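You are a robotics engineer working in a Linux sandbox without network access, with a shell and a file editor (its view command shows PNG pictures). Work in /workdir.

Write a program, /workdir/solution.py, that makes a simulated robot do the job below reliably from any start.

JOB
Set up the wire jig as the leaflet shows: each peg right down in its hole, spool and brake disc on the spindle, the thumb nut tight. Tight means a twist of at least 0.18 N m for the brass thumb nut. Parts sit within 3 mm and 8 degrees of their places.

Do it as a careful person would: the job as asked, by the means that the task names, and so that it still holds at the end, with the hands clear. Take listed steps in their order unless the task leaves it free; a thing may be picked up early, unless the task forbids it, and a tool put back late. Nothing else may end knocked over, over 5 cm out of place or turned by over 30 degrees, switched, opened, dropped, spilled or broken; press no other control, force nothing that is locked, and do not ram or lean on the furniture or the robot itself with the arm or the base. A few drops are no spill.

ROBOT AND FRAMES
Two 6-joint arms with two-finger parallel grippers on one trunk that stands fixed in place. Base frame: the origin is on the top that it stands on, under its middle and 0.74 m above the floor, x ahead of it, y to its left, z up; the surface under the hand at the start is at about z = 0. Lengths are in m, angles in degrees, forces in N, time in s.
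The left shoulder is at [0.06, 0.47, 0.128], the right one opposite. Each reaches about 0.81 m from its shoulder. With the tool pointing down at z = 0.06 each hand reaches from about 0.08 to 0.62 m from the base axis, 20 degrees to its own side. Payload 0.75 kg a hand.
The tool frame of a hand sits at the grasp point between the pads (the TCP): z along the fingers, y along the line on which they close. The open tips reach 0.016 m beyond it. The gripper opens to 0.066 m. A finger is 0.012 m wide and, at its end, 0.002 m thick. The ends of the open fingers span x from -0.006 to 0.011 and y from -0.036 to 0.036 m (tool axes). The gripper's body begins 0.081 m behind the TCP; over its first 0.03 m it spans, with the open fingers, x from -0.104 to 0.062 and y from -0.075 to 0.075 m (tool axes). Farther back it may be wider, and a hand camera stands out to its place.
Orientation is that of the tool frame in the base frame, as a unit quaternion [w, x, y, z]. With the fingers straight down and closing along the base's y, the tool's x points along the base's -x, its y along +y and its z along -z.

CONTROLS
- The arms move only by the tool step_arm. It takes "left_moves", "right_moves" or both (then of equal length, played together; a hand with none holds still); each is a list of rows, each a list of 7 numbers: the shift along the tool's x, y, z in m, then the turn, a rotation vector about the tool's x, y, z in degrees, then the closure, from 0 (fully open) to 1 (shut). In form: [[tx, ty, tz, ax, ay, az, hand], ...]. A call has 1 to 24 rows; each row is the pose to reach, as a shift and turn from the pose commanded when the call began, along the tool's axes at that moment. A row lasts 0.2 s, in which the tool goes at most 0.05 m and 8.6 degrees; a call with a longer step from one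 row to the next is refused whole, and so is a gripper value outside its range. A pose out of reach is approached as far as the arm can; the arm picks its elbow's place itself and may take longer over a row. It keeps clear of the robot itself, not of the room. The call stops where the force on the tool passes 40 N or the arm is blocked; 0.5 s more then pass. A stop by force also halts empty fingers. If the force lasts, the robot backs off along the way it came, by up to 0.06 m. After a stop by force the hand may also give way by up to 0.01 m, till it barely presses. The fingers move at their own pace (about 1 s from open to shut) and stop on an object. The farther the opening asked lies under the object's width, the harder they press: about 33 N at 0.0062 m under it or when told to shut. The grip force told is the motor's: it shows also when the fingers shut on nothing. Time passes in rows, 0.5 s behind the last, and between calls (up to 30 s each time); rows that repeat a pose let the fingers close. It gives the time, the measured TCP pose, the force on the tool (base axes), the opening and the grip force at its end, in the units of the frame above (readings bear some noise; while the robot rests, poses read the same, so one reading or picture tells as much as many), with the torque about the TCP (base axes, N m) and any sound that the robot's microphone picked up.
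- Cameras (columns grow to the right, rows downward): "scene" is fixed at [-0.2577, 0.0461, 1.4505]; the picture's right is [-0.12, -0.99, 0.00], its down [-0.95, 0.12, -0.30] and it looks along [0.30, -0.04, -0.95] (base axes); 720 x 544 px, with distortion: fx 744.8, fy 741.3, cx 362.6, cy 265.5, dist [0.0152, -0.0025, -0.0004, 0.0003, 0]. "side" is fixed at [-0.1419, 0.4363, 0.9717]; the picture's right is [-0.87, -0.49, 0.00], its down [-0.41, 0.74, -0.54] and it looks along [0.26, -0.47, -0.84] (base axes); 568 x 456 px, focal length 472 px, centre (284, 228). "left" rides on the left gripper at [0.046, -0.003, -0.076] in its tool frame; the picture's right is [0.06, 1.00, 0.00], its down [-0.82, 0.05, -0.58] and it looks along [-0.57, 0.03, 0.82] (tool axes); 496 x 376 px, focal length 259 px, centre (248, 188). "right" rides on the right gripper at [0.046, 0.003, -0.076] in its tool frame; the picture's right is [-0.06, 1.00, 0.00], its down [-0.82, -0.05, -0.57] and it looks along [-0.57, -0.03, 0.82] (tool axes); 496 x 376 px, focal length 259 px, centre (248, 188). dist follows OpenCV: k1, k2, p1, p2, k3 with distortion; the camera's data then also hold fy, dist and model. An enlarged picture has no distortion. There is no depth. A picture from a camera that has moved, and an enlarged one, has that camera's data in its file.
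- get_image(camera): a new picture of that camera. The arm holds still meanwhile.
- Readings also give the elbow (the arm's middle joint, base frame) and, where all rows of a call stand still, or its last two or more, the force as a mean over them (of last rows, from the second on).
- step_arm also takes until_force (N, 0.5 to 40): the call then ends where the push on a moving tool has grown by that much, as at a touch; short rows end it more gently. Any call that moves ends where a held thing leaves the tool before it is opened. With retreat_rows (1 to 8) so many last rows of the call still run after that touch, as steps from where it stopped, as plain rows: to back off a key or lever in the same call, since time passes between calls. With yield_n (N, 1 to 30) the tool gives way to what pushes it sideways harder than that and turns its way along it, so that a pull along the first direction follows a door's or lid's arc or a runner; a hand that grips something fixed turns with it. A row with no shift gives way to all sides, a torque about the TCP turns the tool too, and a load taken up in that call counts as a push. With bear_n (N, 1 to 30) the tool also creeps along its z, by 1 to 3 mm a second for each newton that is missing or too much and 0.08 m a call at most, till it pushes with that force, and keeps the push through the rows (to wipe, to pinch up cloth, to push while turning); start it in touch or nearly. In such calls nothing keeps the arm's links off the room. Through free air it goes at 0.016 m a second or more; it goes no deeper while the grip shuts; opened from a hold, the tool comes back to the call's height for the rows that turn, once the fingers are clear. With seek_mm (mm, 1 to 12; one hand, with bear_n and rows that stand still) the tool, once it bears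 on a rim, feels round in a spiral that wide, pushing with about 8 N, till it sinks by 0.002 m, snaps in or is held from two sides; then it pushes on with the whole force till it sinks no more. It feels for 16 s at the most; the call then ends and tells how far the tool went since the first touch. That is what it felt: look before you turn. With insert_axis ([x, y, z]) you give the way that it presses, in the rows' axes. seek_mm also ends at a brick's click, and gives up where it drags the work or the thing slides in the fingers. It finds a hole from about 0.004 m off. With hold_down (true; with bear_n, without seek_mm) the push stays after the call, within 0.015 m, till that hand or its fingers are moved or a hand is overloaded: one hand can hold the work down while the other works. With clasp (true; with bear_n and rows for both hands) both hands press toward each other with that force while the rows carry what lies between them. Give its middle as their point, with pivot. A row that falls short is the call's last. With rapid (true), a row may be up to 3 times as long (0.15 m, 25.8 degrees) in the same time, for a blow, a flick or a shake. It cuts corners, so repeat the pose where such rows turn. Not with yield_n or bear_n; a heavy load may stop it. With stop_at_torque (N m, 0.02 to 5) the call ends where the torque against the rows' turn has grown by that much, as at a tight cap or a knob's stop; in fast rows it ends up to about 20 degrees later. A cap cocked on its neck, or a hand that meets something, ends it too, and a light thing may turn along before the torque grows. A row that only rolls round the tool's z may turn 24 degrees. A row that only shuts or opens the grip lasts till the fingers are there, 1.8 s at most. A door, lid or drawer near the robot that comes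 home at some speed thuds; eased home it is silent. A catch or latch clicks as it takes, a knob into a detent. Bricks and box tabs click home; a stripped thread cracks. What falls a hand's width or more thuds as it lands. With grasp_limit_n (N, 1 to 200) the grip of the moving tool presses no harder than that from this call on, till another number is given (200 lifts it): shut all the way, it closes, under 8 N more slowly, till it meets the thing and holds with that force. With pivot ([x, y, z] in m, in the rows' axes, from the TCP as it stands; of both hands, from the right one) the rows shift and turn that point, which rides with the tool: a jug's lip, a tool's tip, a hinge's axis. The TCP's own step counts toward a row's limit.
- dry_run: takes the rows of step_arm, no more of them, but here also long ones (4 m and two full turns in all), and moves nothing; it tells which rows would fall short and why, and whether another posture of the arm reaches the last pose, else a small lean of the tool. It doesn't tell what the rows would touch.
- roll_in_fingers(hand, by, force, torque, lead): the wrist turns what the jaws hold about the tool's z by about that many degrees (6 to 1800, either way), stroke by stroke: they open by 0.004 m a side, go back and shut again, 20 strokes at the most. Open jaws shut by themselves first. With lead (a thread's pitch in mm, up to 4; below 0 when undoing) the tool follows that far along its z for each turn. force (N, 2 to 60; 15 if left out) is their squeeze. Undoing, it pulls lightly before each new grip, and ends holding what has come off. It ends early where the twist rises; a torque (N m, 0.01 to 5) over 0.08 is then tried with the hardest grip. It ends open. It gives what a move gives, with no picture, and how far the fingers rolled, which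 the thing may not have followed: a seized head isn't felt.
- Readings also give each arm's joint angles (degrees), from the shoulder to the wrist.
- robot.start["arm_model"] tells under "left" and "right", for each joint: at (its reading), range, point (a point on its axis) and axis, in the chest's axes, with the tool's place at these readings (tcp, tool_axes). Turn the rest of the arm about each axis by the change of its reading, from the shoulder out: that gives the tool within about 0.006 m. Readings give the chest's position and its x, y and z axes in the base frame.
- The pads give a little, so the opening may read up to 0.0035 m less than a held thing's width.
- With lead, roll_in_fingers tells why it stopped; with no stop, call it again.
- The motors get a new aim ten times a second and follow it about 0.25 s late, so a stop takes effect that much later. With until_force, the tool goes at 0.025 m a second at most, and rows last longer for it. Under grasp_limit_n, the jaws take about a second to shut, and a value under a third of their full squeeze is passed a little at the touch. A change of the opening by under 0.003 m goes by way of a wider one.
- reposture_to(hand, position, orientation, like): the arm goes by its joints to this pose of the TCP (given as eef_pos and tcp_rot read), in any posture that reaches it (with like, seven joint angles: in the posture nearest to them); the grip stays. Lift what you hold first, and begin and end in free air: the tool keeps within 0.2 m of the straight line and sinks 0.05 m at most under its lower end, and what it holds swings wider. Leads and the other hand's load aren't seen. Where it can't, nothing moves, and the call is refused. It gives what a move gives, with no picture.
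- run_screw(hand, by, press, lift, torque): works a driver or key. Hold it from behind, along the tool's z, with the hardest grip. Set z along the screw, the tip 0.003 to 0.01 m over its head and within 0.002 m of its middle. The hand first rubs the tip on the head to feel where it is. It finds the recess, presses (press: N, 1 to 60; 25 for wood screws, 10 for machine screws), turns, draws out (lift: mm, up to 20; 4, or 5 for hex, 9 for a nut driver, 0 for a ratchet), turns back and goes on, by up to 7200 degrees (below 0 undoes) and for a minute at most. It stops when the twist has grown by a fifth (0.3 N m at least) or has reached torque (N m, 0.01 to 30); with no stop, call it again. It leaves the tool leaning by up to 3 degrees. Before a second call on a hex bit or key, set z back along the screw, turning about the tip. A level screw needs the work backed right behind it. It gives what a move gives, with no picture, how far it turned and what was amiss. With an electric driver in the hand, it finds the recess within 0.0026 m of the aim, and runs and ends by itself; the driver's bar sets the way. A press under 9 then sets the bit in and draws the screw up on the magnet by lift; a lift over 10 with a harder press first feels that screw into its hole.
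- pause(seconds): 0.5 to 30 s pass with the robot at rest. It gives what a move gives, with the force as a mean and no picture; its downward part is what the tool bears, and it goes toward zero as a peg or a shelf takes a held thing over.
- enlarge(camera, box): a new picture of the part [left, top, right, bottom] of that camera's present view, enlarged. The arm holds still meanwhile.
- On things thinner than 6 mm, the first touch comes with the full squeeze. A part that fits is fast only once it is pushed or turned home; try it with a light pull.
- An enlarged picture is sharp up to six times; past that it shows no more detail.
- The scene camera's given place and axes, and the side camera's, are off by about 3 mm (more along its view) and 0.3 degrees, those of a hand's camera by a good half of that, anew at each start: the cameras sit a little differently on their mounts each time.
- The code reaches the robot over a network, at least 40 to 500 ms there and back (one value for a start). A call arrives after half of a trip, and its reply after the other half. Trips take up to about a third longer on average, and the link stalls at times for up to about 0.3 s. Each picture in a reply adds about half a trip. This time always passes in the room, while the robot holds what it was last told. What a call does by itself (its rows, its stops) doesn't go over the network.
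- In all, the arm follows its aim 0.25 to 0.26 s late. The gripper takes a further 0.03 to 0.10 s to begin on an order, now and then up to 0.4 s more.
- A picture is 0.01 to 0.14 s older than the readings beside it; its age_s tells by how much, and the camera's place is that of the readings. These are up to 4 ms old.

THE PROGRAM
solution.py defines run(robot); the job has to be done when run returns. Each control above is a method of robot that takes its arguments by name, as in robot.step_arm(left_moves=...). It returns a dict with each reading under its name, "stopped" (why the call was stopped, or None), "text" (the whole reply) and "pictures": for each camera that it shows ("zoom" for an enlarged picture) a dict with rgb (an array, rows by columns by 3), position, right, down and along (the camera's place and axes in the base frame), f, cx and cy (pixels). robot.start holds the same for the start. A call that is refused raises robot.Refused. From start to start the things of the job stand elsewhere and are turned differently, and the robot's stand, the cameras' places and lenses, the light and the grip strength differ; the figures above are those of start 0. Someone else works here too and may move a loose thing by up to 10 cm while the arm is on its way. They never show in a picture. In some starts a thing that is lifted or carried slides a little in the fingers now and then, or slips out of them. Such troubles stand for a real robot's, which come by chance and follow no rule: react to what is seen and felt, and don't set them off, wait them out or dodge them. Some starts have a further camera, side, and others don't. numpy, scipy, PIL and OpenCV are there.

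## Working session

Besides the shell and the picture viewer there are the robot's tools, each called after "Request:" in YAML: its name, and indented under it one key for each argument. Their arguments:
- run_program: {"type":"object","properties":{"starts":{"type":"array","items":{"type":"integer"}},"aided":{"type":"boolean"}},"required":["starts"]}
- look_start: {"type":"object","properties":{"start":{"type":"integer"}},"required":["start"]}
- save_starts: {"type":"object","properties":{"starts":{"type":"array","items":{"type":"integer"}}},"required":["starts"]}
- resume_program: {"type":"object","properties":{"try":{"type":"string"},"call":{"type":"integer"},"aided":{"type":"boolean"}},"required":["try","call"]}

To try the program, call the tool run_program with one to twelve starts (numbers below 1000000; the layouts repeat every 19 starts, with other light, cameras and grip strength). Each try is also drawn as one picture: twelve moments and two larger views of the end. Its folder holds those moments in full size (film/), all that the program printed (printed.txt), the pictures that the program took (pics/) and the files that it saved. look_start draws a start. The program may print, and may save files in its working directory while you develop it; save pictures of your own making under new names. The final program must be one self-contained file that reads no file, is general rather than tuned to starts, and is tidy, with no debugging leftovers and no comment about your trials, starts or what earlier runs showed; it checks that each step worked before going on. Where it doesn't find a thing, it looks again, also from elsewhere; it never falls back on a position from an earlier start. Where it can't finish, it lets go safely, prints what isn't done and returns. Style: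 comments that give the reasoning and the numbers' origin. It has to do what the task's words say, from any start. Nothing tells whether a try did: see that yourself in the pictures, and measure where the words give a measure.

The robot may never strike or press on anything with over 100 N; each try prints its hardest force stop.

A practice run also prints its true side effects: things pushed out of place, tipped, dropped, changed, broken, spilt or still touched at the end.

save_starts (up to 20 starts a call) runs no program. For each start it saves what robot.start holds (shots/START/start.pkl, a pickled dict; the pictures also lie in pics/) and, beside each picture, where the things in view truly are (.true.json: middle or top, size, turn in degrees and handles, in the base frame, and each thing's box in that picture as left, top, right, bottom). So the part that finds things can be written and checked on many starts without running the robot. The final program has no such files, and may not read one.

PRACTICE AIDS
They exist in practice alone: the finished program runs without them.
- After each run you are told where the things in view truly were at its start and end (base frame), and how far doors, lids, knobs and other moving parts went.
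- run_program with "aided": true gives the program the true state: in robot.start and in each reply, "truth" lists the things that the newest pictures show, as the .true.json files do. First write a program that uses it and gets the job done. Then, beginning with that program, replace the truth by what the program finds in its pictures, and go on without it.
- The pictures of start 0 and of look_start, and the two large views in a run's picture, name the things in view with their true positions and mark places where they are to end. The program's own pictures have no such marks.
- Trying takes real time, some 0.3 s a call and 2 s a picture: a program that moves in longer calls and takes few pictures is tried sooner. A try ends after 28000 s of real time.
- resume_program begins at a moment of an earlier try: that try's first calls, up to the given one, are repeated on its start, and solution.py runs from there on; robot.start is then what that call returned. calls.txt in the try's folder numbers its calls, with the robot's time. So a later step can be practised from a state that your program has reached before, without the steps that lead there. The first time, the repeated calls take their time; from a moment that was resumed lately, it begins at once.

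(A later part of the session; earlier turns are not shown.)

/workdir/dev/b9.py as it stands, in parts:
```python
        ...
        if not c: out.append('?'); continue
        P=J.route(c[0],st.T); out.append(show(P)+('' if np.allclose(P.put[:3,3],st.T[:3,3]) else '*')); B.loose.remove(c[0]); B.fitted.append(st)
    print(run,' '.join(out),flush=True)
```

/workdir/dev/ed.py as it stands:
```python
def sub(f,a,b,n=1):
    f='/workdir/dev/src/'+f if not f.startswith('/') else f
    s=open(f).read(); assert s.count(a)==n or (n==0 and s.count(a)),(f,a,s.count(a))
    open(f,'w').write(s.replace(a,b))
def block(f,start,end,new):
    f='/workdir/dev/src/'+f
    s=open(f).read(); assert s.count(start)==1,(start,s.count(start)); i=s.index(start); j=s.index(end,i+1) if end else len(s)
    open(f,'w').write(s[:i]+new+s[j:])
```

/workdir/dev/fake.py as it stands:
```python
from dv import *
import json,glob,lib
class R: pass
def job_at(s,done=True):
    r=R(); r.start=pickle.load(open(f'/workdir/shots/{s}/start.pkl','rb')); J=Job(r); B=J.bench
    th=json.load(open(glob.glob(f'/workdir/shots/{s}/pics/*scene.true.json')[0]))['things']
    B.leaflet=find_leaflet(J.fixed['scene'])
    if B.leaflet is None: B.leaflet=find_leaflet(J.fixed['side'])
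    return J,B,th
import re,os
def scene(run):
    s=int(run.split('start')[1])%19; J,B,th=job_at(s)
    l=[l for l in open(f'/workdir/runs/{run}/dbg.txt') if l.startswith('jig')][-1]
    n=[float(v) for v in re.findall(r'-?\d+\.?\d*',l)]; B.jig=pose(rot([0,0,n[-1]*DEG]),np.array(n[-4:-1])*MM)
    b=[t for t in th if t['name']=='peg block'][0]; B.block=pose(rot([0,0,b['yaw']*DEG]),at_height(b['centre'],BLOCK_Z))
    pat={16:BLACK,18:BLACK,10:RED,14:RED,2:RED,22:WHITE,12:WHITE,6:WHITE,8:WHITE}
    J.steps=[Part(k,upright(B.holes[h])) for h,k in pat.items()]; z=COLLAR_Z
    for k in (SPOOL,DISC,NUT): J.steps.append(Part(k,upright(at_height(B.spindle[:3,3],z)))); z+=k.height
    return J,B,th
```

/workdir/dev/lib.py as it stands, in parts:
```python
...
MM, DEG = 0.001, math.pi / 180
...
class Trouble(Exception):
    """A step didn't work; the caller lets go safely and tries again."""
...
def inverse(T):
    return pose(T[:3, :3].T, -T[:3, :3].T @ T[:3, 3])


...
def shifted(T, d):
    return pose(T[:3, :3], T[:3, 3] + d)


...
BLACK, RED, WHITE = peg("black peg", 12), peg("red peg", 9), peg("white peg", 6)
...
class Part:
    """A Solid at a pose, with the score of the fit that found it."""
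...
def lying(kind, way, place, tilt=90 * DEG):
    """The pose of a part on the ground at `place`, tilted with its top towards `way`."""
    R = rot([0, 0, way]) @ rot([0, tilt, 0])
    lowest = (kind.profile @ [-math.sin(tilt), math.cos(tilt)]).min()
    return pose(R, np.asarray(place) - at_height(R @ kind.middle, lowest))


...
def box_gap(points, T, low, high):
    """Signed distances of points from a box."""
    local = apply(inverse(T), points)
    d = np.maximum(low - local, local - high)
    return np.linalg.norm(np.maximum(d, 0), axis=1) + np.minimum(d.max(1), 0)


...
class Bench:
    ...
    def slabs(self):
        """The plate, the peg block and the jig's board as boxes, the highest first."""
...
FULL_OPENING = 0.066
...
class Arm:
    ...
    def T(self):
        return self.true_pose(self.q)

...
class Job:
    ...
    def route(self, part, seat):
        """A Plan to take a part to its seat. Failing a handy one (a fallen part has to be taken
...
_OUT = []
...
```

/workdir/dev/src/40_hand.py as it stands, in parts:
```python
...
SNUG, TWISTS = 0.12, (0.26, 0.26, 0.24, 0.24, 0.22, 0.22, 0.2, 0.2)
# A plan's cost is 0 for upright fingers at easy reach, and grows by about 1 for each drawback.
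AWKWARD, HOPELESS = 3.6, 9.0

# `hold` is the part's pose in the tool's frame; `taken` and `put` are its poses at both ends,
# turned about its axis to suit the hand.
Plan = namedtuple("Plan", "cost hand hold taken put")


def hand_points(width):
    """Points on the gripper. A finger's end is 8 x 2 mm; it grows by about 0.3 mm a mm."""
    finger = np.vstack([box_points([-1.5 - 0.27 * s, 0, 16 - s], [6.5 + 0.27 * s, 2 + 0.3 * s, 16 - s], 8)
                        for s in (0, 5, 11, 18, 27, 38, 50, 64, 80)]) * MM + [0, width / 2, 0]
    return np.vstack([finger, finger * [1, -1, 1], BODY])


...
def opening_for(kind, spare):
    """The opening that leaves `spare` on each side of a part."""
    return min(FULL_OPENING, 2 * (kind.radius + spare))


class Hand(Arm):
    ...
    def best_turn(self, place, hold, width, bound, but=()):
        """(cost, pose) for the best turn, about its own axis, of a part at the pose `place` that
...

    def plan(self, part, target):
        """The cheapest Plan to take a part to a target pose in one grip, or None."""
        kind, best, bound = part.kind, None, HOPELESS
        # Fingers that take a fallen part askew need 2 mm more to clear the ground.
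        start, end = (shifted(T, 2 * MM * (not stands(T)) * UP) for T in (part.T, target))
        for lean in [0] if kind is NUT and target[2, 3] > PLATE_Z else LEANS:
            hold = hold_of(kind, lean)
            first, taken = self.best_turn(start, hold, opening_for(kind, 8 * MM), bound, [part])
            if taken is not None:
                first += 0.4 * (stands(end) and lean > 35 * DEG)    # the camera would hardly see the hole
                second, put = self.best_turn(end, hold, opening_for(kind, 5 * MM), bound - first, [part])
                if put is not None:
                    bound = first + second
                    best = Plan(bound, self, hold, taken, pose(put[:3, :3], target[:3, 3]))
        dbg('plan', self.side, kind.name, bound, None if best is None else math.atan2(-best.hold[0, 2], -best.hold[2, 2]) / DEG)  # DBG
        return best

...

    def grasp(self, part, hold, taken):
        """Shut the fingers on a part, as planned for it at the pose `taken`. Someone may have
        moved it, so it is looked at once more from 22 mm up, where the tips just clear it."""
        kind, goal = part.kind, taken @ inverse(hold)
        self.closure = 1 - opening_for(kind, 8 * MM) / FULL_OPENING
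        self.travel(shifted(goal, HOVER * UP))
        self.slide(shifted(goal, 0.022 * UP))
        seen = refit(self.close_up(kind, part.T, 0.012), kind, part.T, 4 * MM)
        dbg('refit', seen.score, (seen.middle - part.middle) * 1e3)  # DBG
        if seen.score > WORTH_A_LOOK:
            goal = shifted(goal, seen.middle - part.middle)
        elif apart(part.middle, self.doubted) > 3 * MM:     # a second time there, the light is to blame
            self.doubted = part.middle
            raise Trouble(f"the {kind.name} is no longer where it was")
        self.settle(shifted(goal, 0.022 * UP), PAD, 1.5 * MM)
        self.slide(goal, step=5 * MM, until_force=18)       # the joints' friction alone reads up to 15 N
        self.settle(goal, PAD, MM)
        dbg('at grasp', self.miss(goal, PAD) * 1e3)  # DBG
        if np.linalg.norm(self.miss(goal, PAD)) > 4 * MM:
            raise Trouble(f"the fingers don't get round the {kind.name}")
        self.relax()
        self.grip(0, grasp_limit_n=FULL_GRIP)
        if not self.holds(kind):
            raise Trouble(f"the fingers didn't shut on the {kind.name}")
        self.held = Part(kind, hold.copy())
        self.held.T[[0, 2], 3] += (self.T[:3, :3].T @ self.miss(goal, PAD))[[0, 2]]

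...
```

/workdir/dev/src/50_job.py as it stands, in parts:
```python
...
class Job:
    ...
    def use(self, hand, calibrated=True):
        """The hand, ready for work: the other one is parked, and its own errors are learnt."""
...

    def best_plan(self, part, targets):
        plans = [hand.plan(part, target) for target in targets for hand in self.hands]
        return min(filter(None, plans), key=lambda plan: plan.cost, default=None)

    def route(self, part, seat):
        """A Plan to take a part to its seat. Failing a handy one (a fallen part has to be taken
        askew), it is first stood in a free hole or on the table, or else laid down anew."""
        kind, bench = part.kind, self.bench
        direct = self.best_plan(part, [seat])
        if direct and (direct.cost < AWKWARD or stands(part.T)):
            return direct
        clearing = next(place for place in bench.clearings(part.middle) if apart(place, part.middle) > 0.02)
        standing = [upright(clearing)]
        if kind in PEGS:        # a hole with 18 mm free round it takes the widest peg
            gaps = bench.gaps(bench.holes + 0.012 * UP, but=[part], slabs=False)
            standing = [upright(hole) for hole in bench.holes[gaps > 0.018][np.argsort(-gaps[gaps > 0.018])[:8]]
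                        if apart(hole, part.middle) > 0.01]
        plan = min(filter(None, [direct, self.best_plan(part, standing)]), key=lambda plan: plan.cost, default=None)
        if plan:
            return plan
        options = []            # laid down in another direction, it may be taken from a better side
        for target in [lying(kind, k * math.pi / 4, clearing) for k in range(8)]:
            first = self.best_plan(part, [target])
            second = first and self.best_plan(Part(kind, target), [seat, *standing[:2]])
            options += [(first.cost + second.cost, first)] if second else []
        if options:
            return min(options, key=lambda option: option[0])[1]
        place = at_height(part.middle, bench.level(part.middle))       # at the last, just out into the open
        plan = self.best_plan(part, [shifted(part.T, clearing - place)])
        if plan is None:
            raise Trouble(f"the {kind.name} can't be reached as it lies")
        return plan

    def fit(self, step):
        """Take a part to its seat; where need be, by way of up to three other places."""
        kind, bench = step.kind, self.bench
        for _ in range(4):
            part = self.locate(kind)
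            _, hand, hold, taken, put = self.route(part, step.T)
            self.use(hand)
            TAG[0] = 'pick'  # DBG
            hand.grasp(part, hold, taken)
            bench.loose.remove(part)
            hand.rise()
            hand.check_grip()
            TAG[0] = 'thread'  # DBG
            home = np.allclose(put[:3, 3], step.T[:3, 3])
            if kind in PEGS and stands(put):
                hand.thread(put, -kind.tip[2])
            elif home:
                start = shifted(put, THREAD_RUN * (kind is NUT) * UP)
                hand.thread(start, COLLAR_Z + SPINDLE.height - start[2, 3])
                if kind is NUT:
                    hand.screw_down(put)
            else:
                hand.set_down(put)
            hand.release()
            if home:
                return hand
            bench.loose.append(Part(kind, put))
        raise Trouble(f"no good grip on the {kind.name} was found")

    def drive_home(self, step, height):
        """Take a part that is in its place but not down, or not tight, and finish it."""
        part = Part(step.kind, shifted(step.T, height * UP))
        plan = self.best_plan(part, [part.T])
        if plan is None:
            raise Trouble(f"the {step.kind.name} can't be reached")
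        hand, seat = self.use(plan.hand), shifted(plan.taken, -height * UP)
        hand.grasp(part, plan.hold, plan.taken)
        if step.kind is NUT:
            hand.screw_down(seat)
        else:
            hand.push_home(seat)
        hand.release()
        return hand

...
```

```bash
cd /workdir/dev; ls ../runs/029_start237/ ; grep -rn "red peg" ../runs/029_start237/*.txt ../runs/029_start237/*.json 2>/dev/null | grep -v dbg.txt | head; cat > b15.py <<'E'
from fake import *
lib._OUT.append(open('/dev/null','w'))
def show(P): return f"{P.hand.side[0]}{P.cost:.1f}/{math.atan2(-P.hold[0,2],-P.hold[2,2])/DEG:.0f}"
J,B,th=scene('029_start237'); B.fitted=J.steps[:4]; seat=J.steps[4]
print(B.jig[:3,3],math.atan2(B.jig[1,0],B.jig[0,0])/DEG,B.block[:3,3])
for s in B.slabs(): print(box_gap(np.array([[.244,.104,0.005]]),*s)*1e3)
for way in range(0,360,30):
    p=Part(RED,lying(RED,way*DEG,[.244,.104,0])); out=[]
    for k in range(4):
        B.loose=[p]
        try: P=J.route(p,seat.T)
        except Trouble as e: out.append(str(e)); break
        out.append(show(P))
        if np.allclose(P.put[:3,3],seat.T[:3,3]): break
        p=Part(RED,P.put)
    print(way,out,flush=True)
E
time python3 b15.py
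```

```text
calls.txt
dbg.txt
film
film.png
log.pkl
pics
printed.txt
solution.py
../runs/029_start237/printed.txt:2:Trouble: the red peg can't be reached as it lies.
../runs/029_start237/printed.txt:3:Trouble: the red peg can't be reached as it lies.
../runs/029_start237/printed.txt:4:Trouble: the red peg can't be reached as it lies.
../runs/029_start237/printed.txt:5:Trouble: the red peg can't be reached as it lies.
../runs/029_start237/printed.txt:10:Not done: red peg
[ 0.22 -0.01  0.03] -89.98 [0.3  0.23 0.02]
[30.24]
[29.76]
[16.24]
0 ["the red peg can't be reached as it lies"]
30 ["the red peg can't be reached as it lies"]
60 ['l3.4/-45', 'r0.0/-0']
90 ['l3.2/-50', 'r0.0/-0']
120 ["the red peg can't be reached as it lies"]
150 ["the red peg can't be reached as it lies"]
180 ["the red peg can't be reached as it lies"]
210 ["the red peg can't be reached as it lies"]
240 ['l3.1/130', 'r3.1/-40']
270 ['l0.3/90', 'r3.1/-40']
300 ["the red peg can't be reached as it lies"]
330 ["the red peg can't be reached as it lies"]
real	0m36.371s
user	0m36.132s
sys	0m0.344s
```

```bash
cd /workdir/dev; cp -r src src_029; python3 - <<'E'
from ed import *
f='40_hand.py'
sub(f,'''# `hold` is the part's pose in the tool's frame; `taken` and `put` are its poses at both ends,
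# turned about its axis to suit the hand.
Plan = namedtuple("Plan", "cost hand hold taken put")''','''# The room that open fingers leave on each side of a part: as a rule, and where an edge is in the way.
ROOMY, NARROW = 8 * MM, 3 * MM

# `hold` is the part's pose in the tool's frame; `taken` and `put` are its poses at both ends,
# turned about its axis to suit the hand.
Plan = namedtuple("Plan", "cost hand opening hold taken put")''')
sub(f,'''is 0 for upright fingers at easy reach, and grows by about 1 for each drawback.
AWKWARD, HOPELESS = 3.6, 9.0

''','''is 0 for upright fingers at easy reach, and grows by about 1 for each drawback.
AWKWARD, HOPELESS = 3.6, 9.0
''')
sub(f,'def plan(self, part, target):','def plan(self, part, target, spare):')
sub(f,'''        kind, best, bound = part.kind, None, HOPELESS
''','''        kind, opening, best, bound = part.kind, opening_for(part.kind, spare), None, HOPELESS
''')
sub(f,'self.best_turn(start, hold, opening_for(kind, 8 * MM), bound, [part])','self.best_turn(start, hold, opening, bound, [part])')
sub(f,'Plan(bound, self, hold, taken,','Plan(bound, self, opening, hold, taken,')
sub(f,'''    def grasp(self, part, hold, taken):
        """Shut the fingers on a part, as planned for it at the pose `taken`. Someone may have
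        moved it, so it is looked at once more from 22 mm up, where the tips just clear it."""
        kind, goal = part.kind, taken @ inverse(hold)
        self.closure = 1 - opening_for(kind, 8 * MM) / FULL_OPENING
''','''    def grasp(self, part, plan):
        """Shut the fingers on a part as planned. Someone may have moved it, so it is looked at
        once more from 22 mm up, where the tips just clear it."""
        kind, goal = part.kind, plan.taken @ inverse(plan.hold)
        self.closure = 1 - plan.opening / FULL_OPENING
''')
sub(f,'self.held = Part(kind, hold.copy())','self.held = Part(kind, plan.hold.copy())')
f='50_job.py'
sub(f,'''    def best_plan(self, part, targets):
        plans = [hand.plan(part, target) for''','''    def best_plan(self, part, targets, spare=ROOMY):
        plans = [hand.plan(part, target, spare) for''')
sub(f,'''    def route(self, part, seat):
        """A Plan to take a part to its seat. Failing a handy one (a fallen part has to be taken
        askew), it is first stood in a free hole or on the table, or else laid down anew."""''','''    def route(self, part, seat, spare):
        """A Plan to take a part to its seat, or None. Failing a handy one (a fallen part has to be
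        taken askew), it is first stood in a free hole or on the table, or else laid down anew."""''')
sub(f,'direct = self.best_plan(part, [seat])','direct = self.best_plan(part, [seat], spare)')
sub(f,'''        plan = min(filter(None, [direct, self.best_plan(part, standing)]), key=lambda plan: plan.cost, default=None)
        if plan:
            return plan
''','''        if plan := cheapest([direct, self.best_plan(part, standing, spare)]):
            return plan
''')
sub(f,'''        plans = [hand.plan(part, target, spare) for target in targets for hand in self.hands]
        return min(filter(None, plans), key=lambda plan: plan.cost, default=None)
''','''        return cheapest(hand.plan(part, target, spare) for target in targets for hand in self.hands)
''')
sub(f,'first = self.best_plan(part, [target])','first = self.best_plan(part, [target], spare)')
sub(f,'''        plan = self.best_plan(part, [shifted(part.T, clearing - place)])
        if plan is None:
            raise Trouble(f"the {kind.name} can't be reached as it lies")
        return plan
''','''        return self.best_plan(part, [shifted(part.T, clearing - place)], spare)
''')
sub(f,'''            _, hand, hold, taken, put = self.route(part, step.T)
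            self.use(hand)
''','''            plan = self.route(part, step.T, ROOMY) or self.route(part, step.T, NARROW)
            if plan is None:
                raise Trouble(f"the {kind.name} can't be reached as it lies")
            hand, put = self.use(plan.hand), plan.put
''')
sub(f,'hand.grasp(part, hold, taken)','hand.grasp(part, plan)')
sub(f,'hand.grasp(part, plan.hold, plan.taken)','hand.grasp(part, plan)')
sub('40_hand.py','''def hand_points(width):''','''def cheapest(plans):
    """The best of these Plans, among which None stands for no way."""
    return min(filter(None, plans), key=lambda plan: plan.cost, default=None)


def hand_points(width):''')
E
./build.sh run.py; sed -i 's/try: P=J.route(p,seat.T)/P=J.route(p,seat.T,ROOMY) or J.route(p,seat.T,NARROW)/; s/except Trouble as e: out.append(str(e)); break/if P is None: out.append("none"); break/; s/\[.244,.104,0\]/[.244,.107,0]/' b15.py; sed -i 's/out.append(show(P))/out.append(show(P)+" %.0f"%(P.opening*1e3))/' b15.py; time python3 b15.py; cat run.py; sed -n 1,32p src/40_hand.py
```

```text
[ 0.22 -0.01  0.03] -89.98 [0.3  0.23 0.02]
[30.24]
[29.76]
[16.24]
0 ['l3.7/50 24', 'l0.0/-0 34']
30 ['l0.7/-90 24', 'l2.9/-40 34']
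60 ['l3.0/-50 34', 'r0.0/-0 34']
90 ['l3.2/-50 34', 'r0.0/-0 34']
120 ['l0.1/-90 34', 'l2.9/-40 34']
150 ['l2.9/-40 24']
180 ['l3.5/-50 24', 'r0.0/-0 34']
210 ['l0.7/-90 24', 'l2.9/-40 34']
240 ['l0.8/-90 34', 'l2.9/-40 34']
270 ['l0.3/90 34', 'r3.1/-40 34']
300 ['l0.2/90 34', 'r3.1/-40 34']
330 ['l1.0/-90 24', 'l2.9/-40 34']
_run = run
def run(robot):
  _OUT.append(open('dbg.txt','w'))
  try: _run(robot)
  finally: save_log()
# ======== The hands

PAD = np.array([0.0025, 0.0, 0.012])    # the middle of the pads' last 8 mm, in the tool's frame
HOVER = 0.05                            # at this height a held peg's pin clears the other pegs
ELBOW_R, LINK_R = 0.065, 0.045          # half the width of the elbow and the forearm, and 1 cm
# The gripper's body in the tool's frame, in mm: the fingers' rail, the box opposite the
# camera, and the camera. Together they make up the extent that the robot's data give.
BODY = np.vstack([box_points([-30, -75, -111], [30, 75, -81], 16),
                  box_points([-112, -25, -143], [-64, 25, -95], 16),
                  box_points([36, -12, -100], [62, 12, -72], 14)]) * MM
# Angles between the fingers and a part's axis. Small ones add reach, large ones suit fallen parts.
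LEANS = [sign * lean * DEG for lean in (0, 8, 16, 24, 32, 40, 45, 50, 90, 130, 140, 180) for sign in (1, -1)][1:-1]
# How far a way is raised, and drawn in towards the shoulder; the shortest first.
DETOURS = [(0, 0), (0.03, 0), (0.03, 0.04), (0.07, 0.03), (0.07, 0.1), (0.14, 0.08), (0.1, 0.2), (0.14, -0.08)]
MOST_DABS = 48                          # enough to cover 4 mm round the aim
SUNK = 3.5 * MM                         # more than chamfers and the arm's give account for
WIDE = 0.052                            # 12 mm a side round the nut, while the wrist turns back
# Grips in N; 200 lifts the limit. A light grip lets the nut find its own line on the thread.
RUNNING_GRIP, FULL_GRIP = 20, 200
# Twists in N m. The nut is snug when the twist grows by SNUG. Tight is 0.18, so 0.26 is asked
# for; a weak grip slips before that, and then less is asked, but never under 0.2.
SNUG, TWISTS = 0.12, (0.26, 0.26, 0.24, 0.24, 0.22, 0.22, 0.2, 0.2)
# A plan's cost is 0 for upright fingers at easy reach, and grows by about 1 for each drawback.
AWKWARD, HOPELESS = 3.6, 9.0
# The room that open fingers leave on each side of a part: as a rule, and where an edge is in the way.
ROOMY, NARROW = 8 * MM, 3 * MM

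# `hold` is the part's pose in the tool's frame; `taken` and `put` are its poses at both ends,
# turned about its axis to suit the hand.
Plan = namedtuple("Plan", "cost hand opening hold taken put")


real	1m9.972s
user	1m9.808s
sys	0m0.328s
```

```bash
cd /workdir/dev; sed -i 's/J.route(c\[0\],st.T)/J.route(c[0],st.T,ROOMY)/' b9.py; python3 b9.py 029_start237 026_start225; ./final.sh; cat src/00_head.py src/10_geom.py src/30_arm.py | grep -v "# DBG"
```

```text
029_start237 l0.1/-0 l0.0/-0 l0.1/-0 l0.4/8 l0.0/-0 l0.1/-0 l0.1/-0 l0.0/-0 l0.0/-0 r0.0/-0 r0.4/-0 r0.1/-0
026_start225 l0.0/-0 l0.0/-0 l0.0/-0 l0.2/-0 l0.1/-0 l0.0/-0 l0.0/-0 l0.0/-0 l0.1/-0 r0.0/-0 r2.3/-16 r0.1/-0
"""Set up the wire jig as its leaflet shows: the pegs, then spool, brake disc and thumb nut.

The scene camera, enlarged, gives the jig, the leaflet's pattern and a first list of the loose
parts. The arms' readings are off by millimetres and degrees, so each hand's camera learns its
arm's errors from the plate's grid of holes, and goes on learning at each later look. A part is
seen from close by, grasped, seen in the fingers, dabbed down till it sinks, let go and seen in
its seat. A step that fails is begun anew from what the cameras then show.

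Lengths are in m and angles in radians; a pose is a 4 x 4 matrix in the base frame. The sizes of
the jig, its parts, the leaflet and the robot's trunk are measured in the cameras' pictures. Those
of the gripper, and the limits of a call, are from the robot's data.
"""
import math
from collections import namedtuple
from contextlib import contextmanager

import cv2
import numpy as np
from scipy.optimize import least_squares
from scipy.spatial.transform import Rotation

MM, DEG = 0.001, math.pi / 180
UP = np.array([0.0, 0.0, 1.0])


class Trouble(Exception):
    """A step didn't work; the caller lets go safely and tries again."""


@contextmanager
def reported():
    """Trouble ends the block and is printed, and the work goes on after it. An error in the
    reckoning, as from a picture with nothing in it, must not leave a part in the air either."""
    try:
        yield
    except Exception as trouble:
        print(f"Trouble: {trouble}.")


def ask(robot, control, **arguments):
    """Call one of the robot's controls; a refusal is trouble like any other."""
    try:
        return getattr(robot, control)(**arguments)
    except robot.Refused as refusal:
        raise Trouble(f"{control} was refused: {refusal}") from None
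# ======== Geometry

def rot(v):
    """Rotation matrix of a rotation vector (Rodrigues' formula)."""
    x, y, z = v
    a = math.sqrt(x * x + y * y + z * z)
    if a < 1e-12:
        return np.eye(3)
    k = np.array([[0, -z, y], [z, 0, -x], [-y, x, 0]]) / a
    return np.eye(3) + math.sin(a) * k + (1 - math.cos(a)) * k @ k


def rotvec(R):
    return Rotation.from_matrix(R).as_rotvec()


def pose(R, p):
    T = np.eye(4)
    T[:3, :3], T[:3, 3] = R, p
    return T


def inverse(T):
    return pose(T[:3, :3].T, -T[:3, :3].T @ T[:3, 3])


def apply(T, points):
    return np.asarray(points) @ T[:3, :3].T + T[:3, 3]


def shifted(T, d):
    return pose(T[:3, :3], T[:3, 3] + d)


def unit(v):
    return np.asarray(v, float) / np.linalg.norm(v)


def heading(angle):
    return np.array([math.cos(angle), math.sin(angle), 0.0])


def ring(count):
    """That many points on the level unit circle."""
    return np.array([heading(2 * math.pi * k / count) for k in range(count)])


def wrap(angle):
    return (angle + math.pi) % (2 * math.pi) - math.pi


def at_height(p, z):
    return np.array([p[0], p[1], z])


def apart(a, b):
    """Level distance of two points."""
    return math.hypot(a[0] - b[0], a[1] - b[1])


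def angle_between(a, b):
    return math.acos(np.clip(unit(a) @ unit(b), -1, 1))


def fingers_down(yaw, lean=0.0):
    """Tool axes with the camera looking along `yaw`; a positive lean points the
    fingers that way too, so that the camera's side is the lower one."""
    return rot([0, 0, yaw]) @ rot([0, -lean, 0]) @ np.diag([-1.0, 1.0, -1.0])


def between(A, B, t):
    """The pose at the fraction t of the straight way from A to B."""
    w = rotvec(B[:3, :3] @ A[:3, :3].T)
    return pose(rot(w * t) @ A[:3, :3], A[:3, 3] + t * (B[:3, 3] - A[:3, 3]))


def level_fit(points, marks):
    """The level shift and turn that lays the points best on the marks."""
    a, b = points - points.mean(0), marks - marks.mean(0)
    R = rot([0, 0, math.atan2(np.cross(a, b)[:, 2].sum(), (a * b).sum())])
    return pose(R, marks.mean(0) - R @ points.mean(0))


def rod(a, b, radius):
    """A cylinder from a to b, as (frame, radius, bottom, top)."""
    a, b = sorted(np.array([a, b], float), key=lambda end: end[2])
    turn = np.cross(UP, unit(b - a)) / np.sinc(angle_between(b - a, UP) / math.pi)
    return pose(rot(turn), a), radius, 0.0, np.linalg.norm(b - a)


def spin(angle):
    return pose(rot([0, 0, angle]), np.zeros(3))


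def upright(place):
    return pose(np.eye(3), place)


def stands(T):
    """Whether a part is the right way up; one that is upside down neither stands nor is tipped."""
    return T[2, 2] > 0.9


def tipped(T):
    return abs(T[2, 2]) < 0.9


def box_points(low, high, spacing):
    """A grid that fills a box out to its corners, no coarser than `spacing`."""
    ticks = [np.linspace(a, b, math.ceil((b - a) / spacing) + 1) for a, b in zip(low, high)]
    return np.stack(np.meshgrid(*ticks), -1).reshape(-1, 3)
# ======== The arms

WRIST_TO_TCP = 0.20                     # from the arm's model, as is the wrist's reach from the shoulder
NEAR_REACH, FAR_REACH = 0.14, 0.592
LIMIT_MARGIN = 6 * DEG                  # the true angles may be that far from the readings
FULL_OPENING = 0.066
ROW_SHIFT, ROW_TURN, MOST_ROWS = 0.045, 7.8 * DEG, 24       # a row may go 0.05 m and 8.6 degrees
# A joint comes to rest short of its aim by its friction, and below it by the arm's weight. These
# are first values; the friction is corrected from each free move.
FRICTION = np.radians([0.27, 0.53, 0.47, 0.19, 0.16, 0.28])
SAG = np.radians([0.0, -0.7, 0.0, 0.0, -0.1, 0.0])
STILL = 0.06 * DEG                      # a smaller change is lost in the readings' rounding
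# Corners of an open finger in the tool's frame, from its inner face on, to mask it in pictures.
FINGER_OUTLINE = np.array([[-3, -0.5, 17], [8, -0.5, 17], [8, 3, 17], [-22, 2, -50],
                           [28, 2, -50], [28, 20, -50], [28, 60, -50], [-22, 60, -50]]) * MM


class Chain:
    """The arm's kinematics as the motors read them, from robot.start["arm_model"]."""

    def __init__(self, start, side):
        model = start["arm_model"][side]
        self.used = [k for k, axis in enumerate(model["axis"]) if any(axis)]    # six of the seven listed
        chest = pose(np.array(start["chest axes"]).T, start["chest position"])
        self.at = np.radians(model["at"])[self.used]
        self.limits = np.radians(model["range"])[self.used]
        self.points = apply(chest, np.array(model["point"])[self.used])
        self.axes = [unit(chest[:3, :3] @ model["axis"][k]) for k in self.used]
        axes = Rotation.from_matrix(np.array(model["tool_axes"]).T).as_matrix()
        self.tool = chest @ pose(axes, model["tcp"])
        self.shoulder = self.points[1]

    def frames(self, q):
        """The tool's pose, and a point on each joint's axis with that axis."""
        G, points, axes = np.eye(4), [], []
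        for axis, point, turn in zip(self.axes, self.points, q - self.at):
            axes.append(G[:3, :3] @ axis)
            points.append(G[:3, :3] @ point + G[:3, 3])
            R = rot(axis * turn)
            G = G @ pose(R, point - R @ point)
        return G @ self.tool, np.array(points), np.array(axes)

    def forward(self, q):
        return self.frames(q)[0]

    def solve(self, T, q):
        """Joint angles near q that give the pose T, or None (Newton's method)."""
        for _ in range(25):
            F, points, axes = self.frames(q)
            error = np.r_[T[:3, 3] - F[:3, 3], rotvec(T[:3, :3] @ F[:3, :3].T)]
            if np.abs(error).max() < 1e-5:
                return q
            J = np.vstack([np.cross(axes, F[:3, 3] - points).T, axes.T])
            step = np.linalg.solve(J.T @ J + 1e-6 * np.eye(6), J.T @ error)
            q = q + step * min(1, 0.5 / np.abs(step).max())
        return None

    def posture(self, T):
        """The elbow-up posture for the pose T, or None if it isn't well within reach."""
        wrist = T[:3, 3] - WRIST_TO_TCP * T[:3, 2]
        if not NEAR_REACH < np.linalg.norm(wrist - self.shoulder) < FAR_REACH:
            return None
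        q = np.radians([0.0, 10.0, 85.0, 0.0, 85.0, 0.0])       # fingers down, at middling reach
        for joint, way in ((0, wrist - self.shoulder), (5, -T[:3, 0])):
            F, _, axes = self.frames(q)
            now = F[:3, 3] - self.shoulder if joint == 0 else -F[:3, 0]
            q[joint] += wrap(math.atan2(way[1], way[0]) - math.atan2(now[1], now[0])) * np.sign(axes[joint][2])
        q = self.solve(T, q)
        return None if q is None else wrap(q)

    def allows(self, q, margin):
        """Whether the joints are that far from their limits, and the wrist isn't near straight,
        where two of its joints would swing wildly."""
        return min(*(q - self.limits[:, 0]), *(self.limits[:, 1] - q), q[4] - 8 * DEG) > margin


class Arm:
    """One arm. All poses that go in and out are true ones, in the jig's world: the
    difference from the readings is learnt from what the hand's camera sees."""

    # Spread of the unknowns: 6 joint zeros, the camera's place and turn on the hand, the
    # arm's place in the scene camera's world, and the droop of 4 joints per metre of lever.
    # They follow the errors that the robot's data tell of, for the hand and for the cameras.
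    PRIOR = np.r_[[3 * DEG] * 6, [2 * MM] * 3, [0.2 * DEG] * 3, 10 * MM, 10 * MM, 2 * MM,
                  1.5 * DEG, 1.5 * DEG, 3 * DEG, 3 * DEG]

    def __init__(self, robot, side):
        self.robot, self.side = robot, side
        self.chain = Chain(robot.start, side)
        self.mount = inverse(self.chain.tool) @ View(robot.start["pictures"][side]).T
        self.errors, self.sightings = np.zeros(len(self.PRIOR)), []
        self.note(robot.start)
        self.aim, self.friction, self.rested = self.q + SAG, FRICTION, False
        self.closure, self.barred = 0.0, []             # barred: postures that the arm failed to get to
        self.blank = robot.start["pictures"][side]      # for the camera's data, where no new picture is needed

    def note(self, reply):
        """Keep the readings of a reply. The pose is told more finely than the joints."""
        self.reply, side = reply, self.side
        w, x, y, z = reply[side + "_tcp_rot"]
        T = pose(Rotation.from_quat([x, y, z, w]).as_matrix(), reply[side + "_eef_pos"])
        told = np.radians(reply[side + "_joint angles"])[self.chain.used]
        fine = self.chain.solve(T, told)
        self.q = told if fine is None or np.abs(fine - told).max() > DEG else fine
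        self.width = reply[side + "_grip_width"]
        return reply

    # ---- readings and truth

    def levers(self, q):
        """The lever of the hand's weight, which lies 12 cm behind the TCP, about each of the four
        middle joints."""
        T, points, axes = self.chain.frames(q)
        return np.cross(axes, T[:3, 3] - 0.6 * WRIST_TO_TCP * T[:3, 2] - points)[1:5, 2]

    def joint_errors(self, q):
        return self.errors[:6] + np.r_[0, self.errors[15:] * self.levers(q), 0]

    def true_pose(self, q):
        return shifted(self.chain.forward(q + self.joint_errors(q)), self.errors[12:15])

    @property
    def T(self):
        return self.true_pose(self.q)

    @property
    def camera(self):
        """The camera's true pose in the tool's frame."""
        return pose(rot(self.errors[9:12]) @ self.mount[:3, :3], self.mount[:3, 3] + self.errors[6:9])

    def joints_for(self, T, near=None):
        """The joint readings at which the tool truly has the pose T, or None."""
        T = shifted(T, -self.errors[12:15])
        q = self.chain.posture(T) if near is None else self.chain.solve(T, near + self.joint_errors(near))
        if q is None:
            return None
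        q = q - self.joint_errors(q - self.joint_errors(q))
        return q if self.chain.allows(q, LIMIT_MARGIN if near is None else DEG) else None

    def learn(self, C, weight):
        """Take in that the camera now truly has the pose C; `weight` is the inverse of that
        pose's covariance."""
        self.sightings.append((self.q.copy(), self.levers(self.q), C, weight))
        self.reckon()

    def reckon(self, move=np.eye(4)):
        """Fit the errors to all sightings (Gauss-Newton), after a move of the plate they refer to."""
        self.sightings = [(q, levers, move @ seen, W) for q, levers, seen, W in self.sightings]
        for _ in range(3):
            H, g = np.diag(self.PRIOR ** -2), -self.errors * self.PRIOR ** -2
            for q, levers, seen, W in self.sightings:
                T, points, axes = self.chain.frames(q + self.errors[:6] + np.r_[0, self.errors[15:] * levers, 0])
                model = T @ self.camera
                J = np.zeros((6, len(g)))
                J[:, :6] = np.vstack([np.cross(axes, model[:3, 3] - points).T, axes.T])
                J[:3, 6:9] = J[3:, 9:12] = T[:3, :3]
                J[:3, 12:15] = np.eye(3)
                J[:, 15:] = J[:, 1:5] * levers
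                miss = np.r_[seen[:3, 3] - model[:3, 3] - self.errors[12:15],
                             rotvec(seen[:3, :3] @ model[:3, :3].T)]
                H, g = H + J.T @ W @ J, g + J.T @ W @ miss
            self.errors = self.errors + np.linalg.solve(H, g)

    def links(self):
        """Upper arm, forearm and hand as rods."""
        T, joints, _ = self.chain.frames(self.q)
        return [rod(joints[1], joints[2], 0.04), rod(joints[2], joints[4], 0.04), rod(joints[4], T[:3, 3], 0.06)]

    # ---- seeing

    def frame(self, picture):
        """A View of a picture of this hand, at the camera's true pose, the fingers masked."""
        view = View(picture)
        view.T = self.camera
        for sign in (1, -1):
            view.hide((FINGER_OUTLINE + [0, self.width / 2, 0]) * [1, sign, 1])
        view.T = self.T @ self.camera
        return view

    def look(self, box=None):
        """A new picture; with a box, that part of it enlarged."""
        if not self.rested:
            self.note(ask(self.robot, "pause", seconds=0.5))    # the joints creep a little after a move
            self.rested = True
        if box is None:
            picture = ask(self.robot, "get_image", camera=self.side)["pictures"][self.side]
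        else:
            picture = ask(self.robot, "enlarge", camera=self.side, box=box)["pictures"]["zoom"]
        view = self.frame(picture)
        return view

    # ---- moving

    def send(self, aims, **options):
        """One step_arm call through these joint aims. Rows count from the pose last commanded."""
        origin = inverse(self.chain.forward(self.aim))
        rows = []
        for aim in aims:
            D = origin @ self.chain.forward(aim)
            rows.append([float(v) for v in (*D[:3, 3], *np.degrees(rotvec(D[:3, :3])), self.closure)])
        reply = self.note(ask(self.robot, "step_arm", **{self.side + "_moves": rows}, **options))
        self.rested = False
        self.aim, short = np.array(aims[-1]), "out of reach" in reply["text"]
        if short or "blocked" in (reply["stopped"] or ""):
            self.barred.append(self.aim)
        if reply["stopped"]:
            self.aim = self.q.copy()      # a stop makes the measured pose the commanded one
            raise Trouble(f"the {self.side} arm was stopped: {reply['stopped']}")
        if short:
            self.aim = self.q + SAG       # the last pose that it could reach is the commanded one
            raise Trouble(f"the {self.side} arm fell short")

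    def rows_between(self, a, b):
        """Aims from a to b, halved till each step fits in a row."""
        D = inverse(self.chain.forward(a)) @ self.chain.forward(b)
        if np.linalg.norm(D[:3, 3]) < ROW_SHIFT and np.linalg.norm(rotvec(D[:3, :3])) < ROW_TURN:
            return [b]
        return self.rows_between(a, (a + b) / 2) + self.rows_between((a + b) / 2, b)

    def follow(self, path, free=True, **options):
        """Move through these joint readings. A joint moves only once its aim leads it by its
        friction, so each aim is put that far ahead, in the way that the joint has to go. A move
        that isn't `free` may touch something, so nothing is learnt from where it ends."""
        aims, aim, q = [], self.aim.copy(), self.q.copy()
        way, run = np.zeros(6), np.zeros(6)
        for goal in path:
            moving = np.abs(goal - q) > STILL
            new = np.where(moving, np.sign(goal - q), way)
            run = np.where(new == way, run, 0) + np.where(moving, np.abs(goal - q), 0)
            way, q = new, np.where(moving, goal, q)
            ahead = q + SAG + way * self.friction
            aims += self.rows_between(aim, ahead)
            aim = ahead
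        for k in range(0, len(aims), MOST_ROWS):
            self.send(aims[k:k + MOST_ROWS], **options)
        if free:
            # The commanded pose is never told; a joint's miss shows how far the reckoning is off.
            # Over half of a miss is chance, so only 0.4 of it is taken over.
            self.aim = self.aim + 0.4 * (self.q - q)
            beyond = np.clip((self.q - q) * way, -0.5 * DEG, 0.5 * DEG) * (run > 0.5 * DEG)
            self.friction = np.clip(self.friction - 0.04 * beyond, 0.5 * FRICTION, 2 * FRICTION)

    def line(self, goal, step):
        """Joint readings along the straight line to a true pose, a row per `step`."""
        here, path = self.T, [self.q]
        n = math.ceil(max(np.linalg.norm(here[:3, 3] - goal[:3, 3]) / step,
                          np.linalg.norm(rotvec(here[:3, :3].T @ goal[:3, :3])) / (0.7 * ROW_TURN), 1))
        for k in range(1, n + 1):
            path.append(self.joints_for(between(here, goal, k / n), path[-1]))
            if path[-1] is None:
                raise Trouble("the arm doesn't reach there")
        return path[1:]

    def slide(self, goal, step=0.015, **options):
        """Move straight to a true pose; 15 mm a row is 7.5 cm a second."""
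        self.follow(self.line(goal, step), **options)

    def miss(self, goal, point):
        """How far a point of the tool is from where the goal pose has it."""
        return apply(goal, point) - apply(self.T, point)

    def settle(self, goal, point, tolerance, tries=4):
        """Correct until a point of the tool is where the goal pose has it, within `tolerance`
        sideways and twice that in height."""
        for _ in range(tries):
            miss = self.miss(goal, point)
            if math.hypot(*miss[:2]) < tolerance and abs(miss[2]) < 2 * tolerance:
                break
            self.slide(goal)

    def grip(self, width, **options):
        """Open or shut the fingers to that width, with the arm still."""
        self.closure = float(np.clip(1 - width / FULL_OPENING, 0, 1))
        self.send([self.aim] * 2, **options)

    def relax(self):
        """Stop pressing: aim each joint at where it is."""
        self.send(self.rows_between(self.aim, self.q + SAG) + [self.q + SAG])

    def roll(self, angle, pace=22 * DEG, **options):
        """Turn the wrist alone to that reading, by `pace` a row at most (24 degrees are allowed)."""
        aim = np.r_[self.aim[:5], angle]
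        self.send(np.linspace(self.aim, aim, math.ceil(abs(angle - self.aim[5]) / pace) + 2)[1:], **options)

    def resisted(self, angle, twist):
        """Roll on as slowly as one call allows; True if it ended as the twist grew by that much."""
        try:
            self.roll(angle, (abs(angle - self.aim[5]) + DEG) / (MOST_ROWS - 1), stop_at_torque=twist)
        except Trouble:
            if "torque" not in (self.reply["stopped"] or ""):
                raise
            return True
        return False
```

```bash
cd /workdir; cmp solution.py dev/final.py && python3 -c "import solution" && grep -n "dbg\|TAG\|LOG\|DBG\|IGNORE\|COL\b" solution.py; awk 'length>120' solution.py | wc -l; wc -l solution.py; python3 -m pyflakes solution.py 2>&1 | head
```

```text
0
1894 solution.py
python3.13: No module named pyflakes
```

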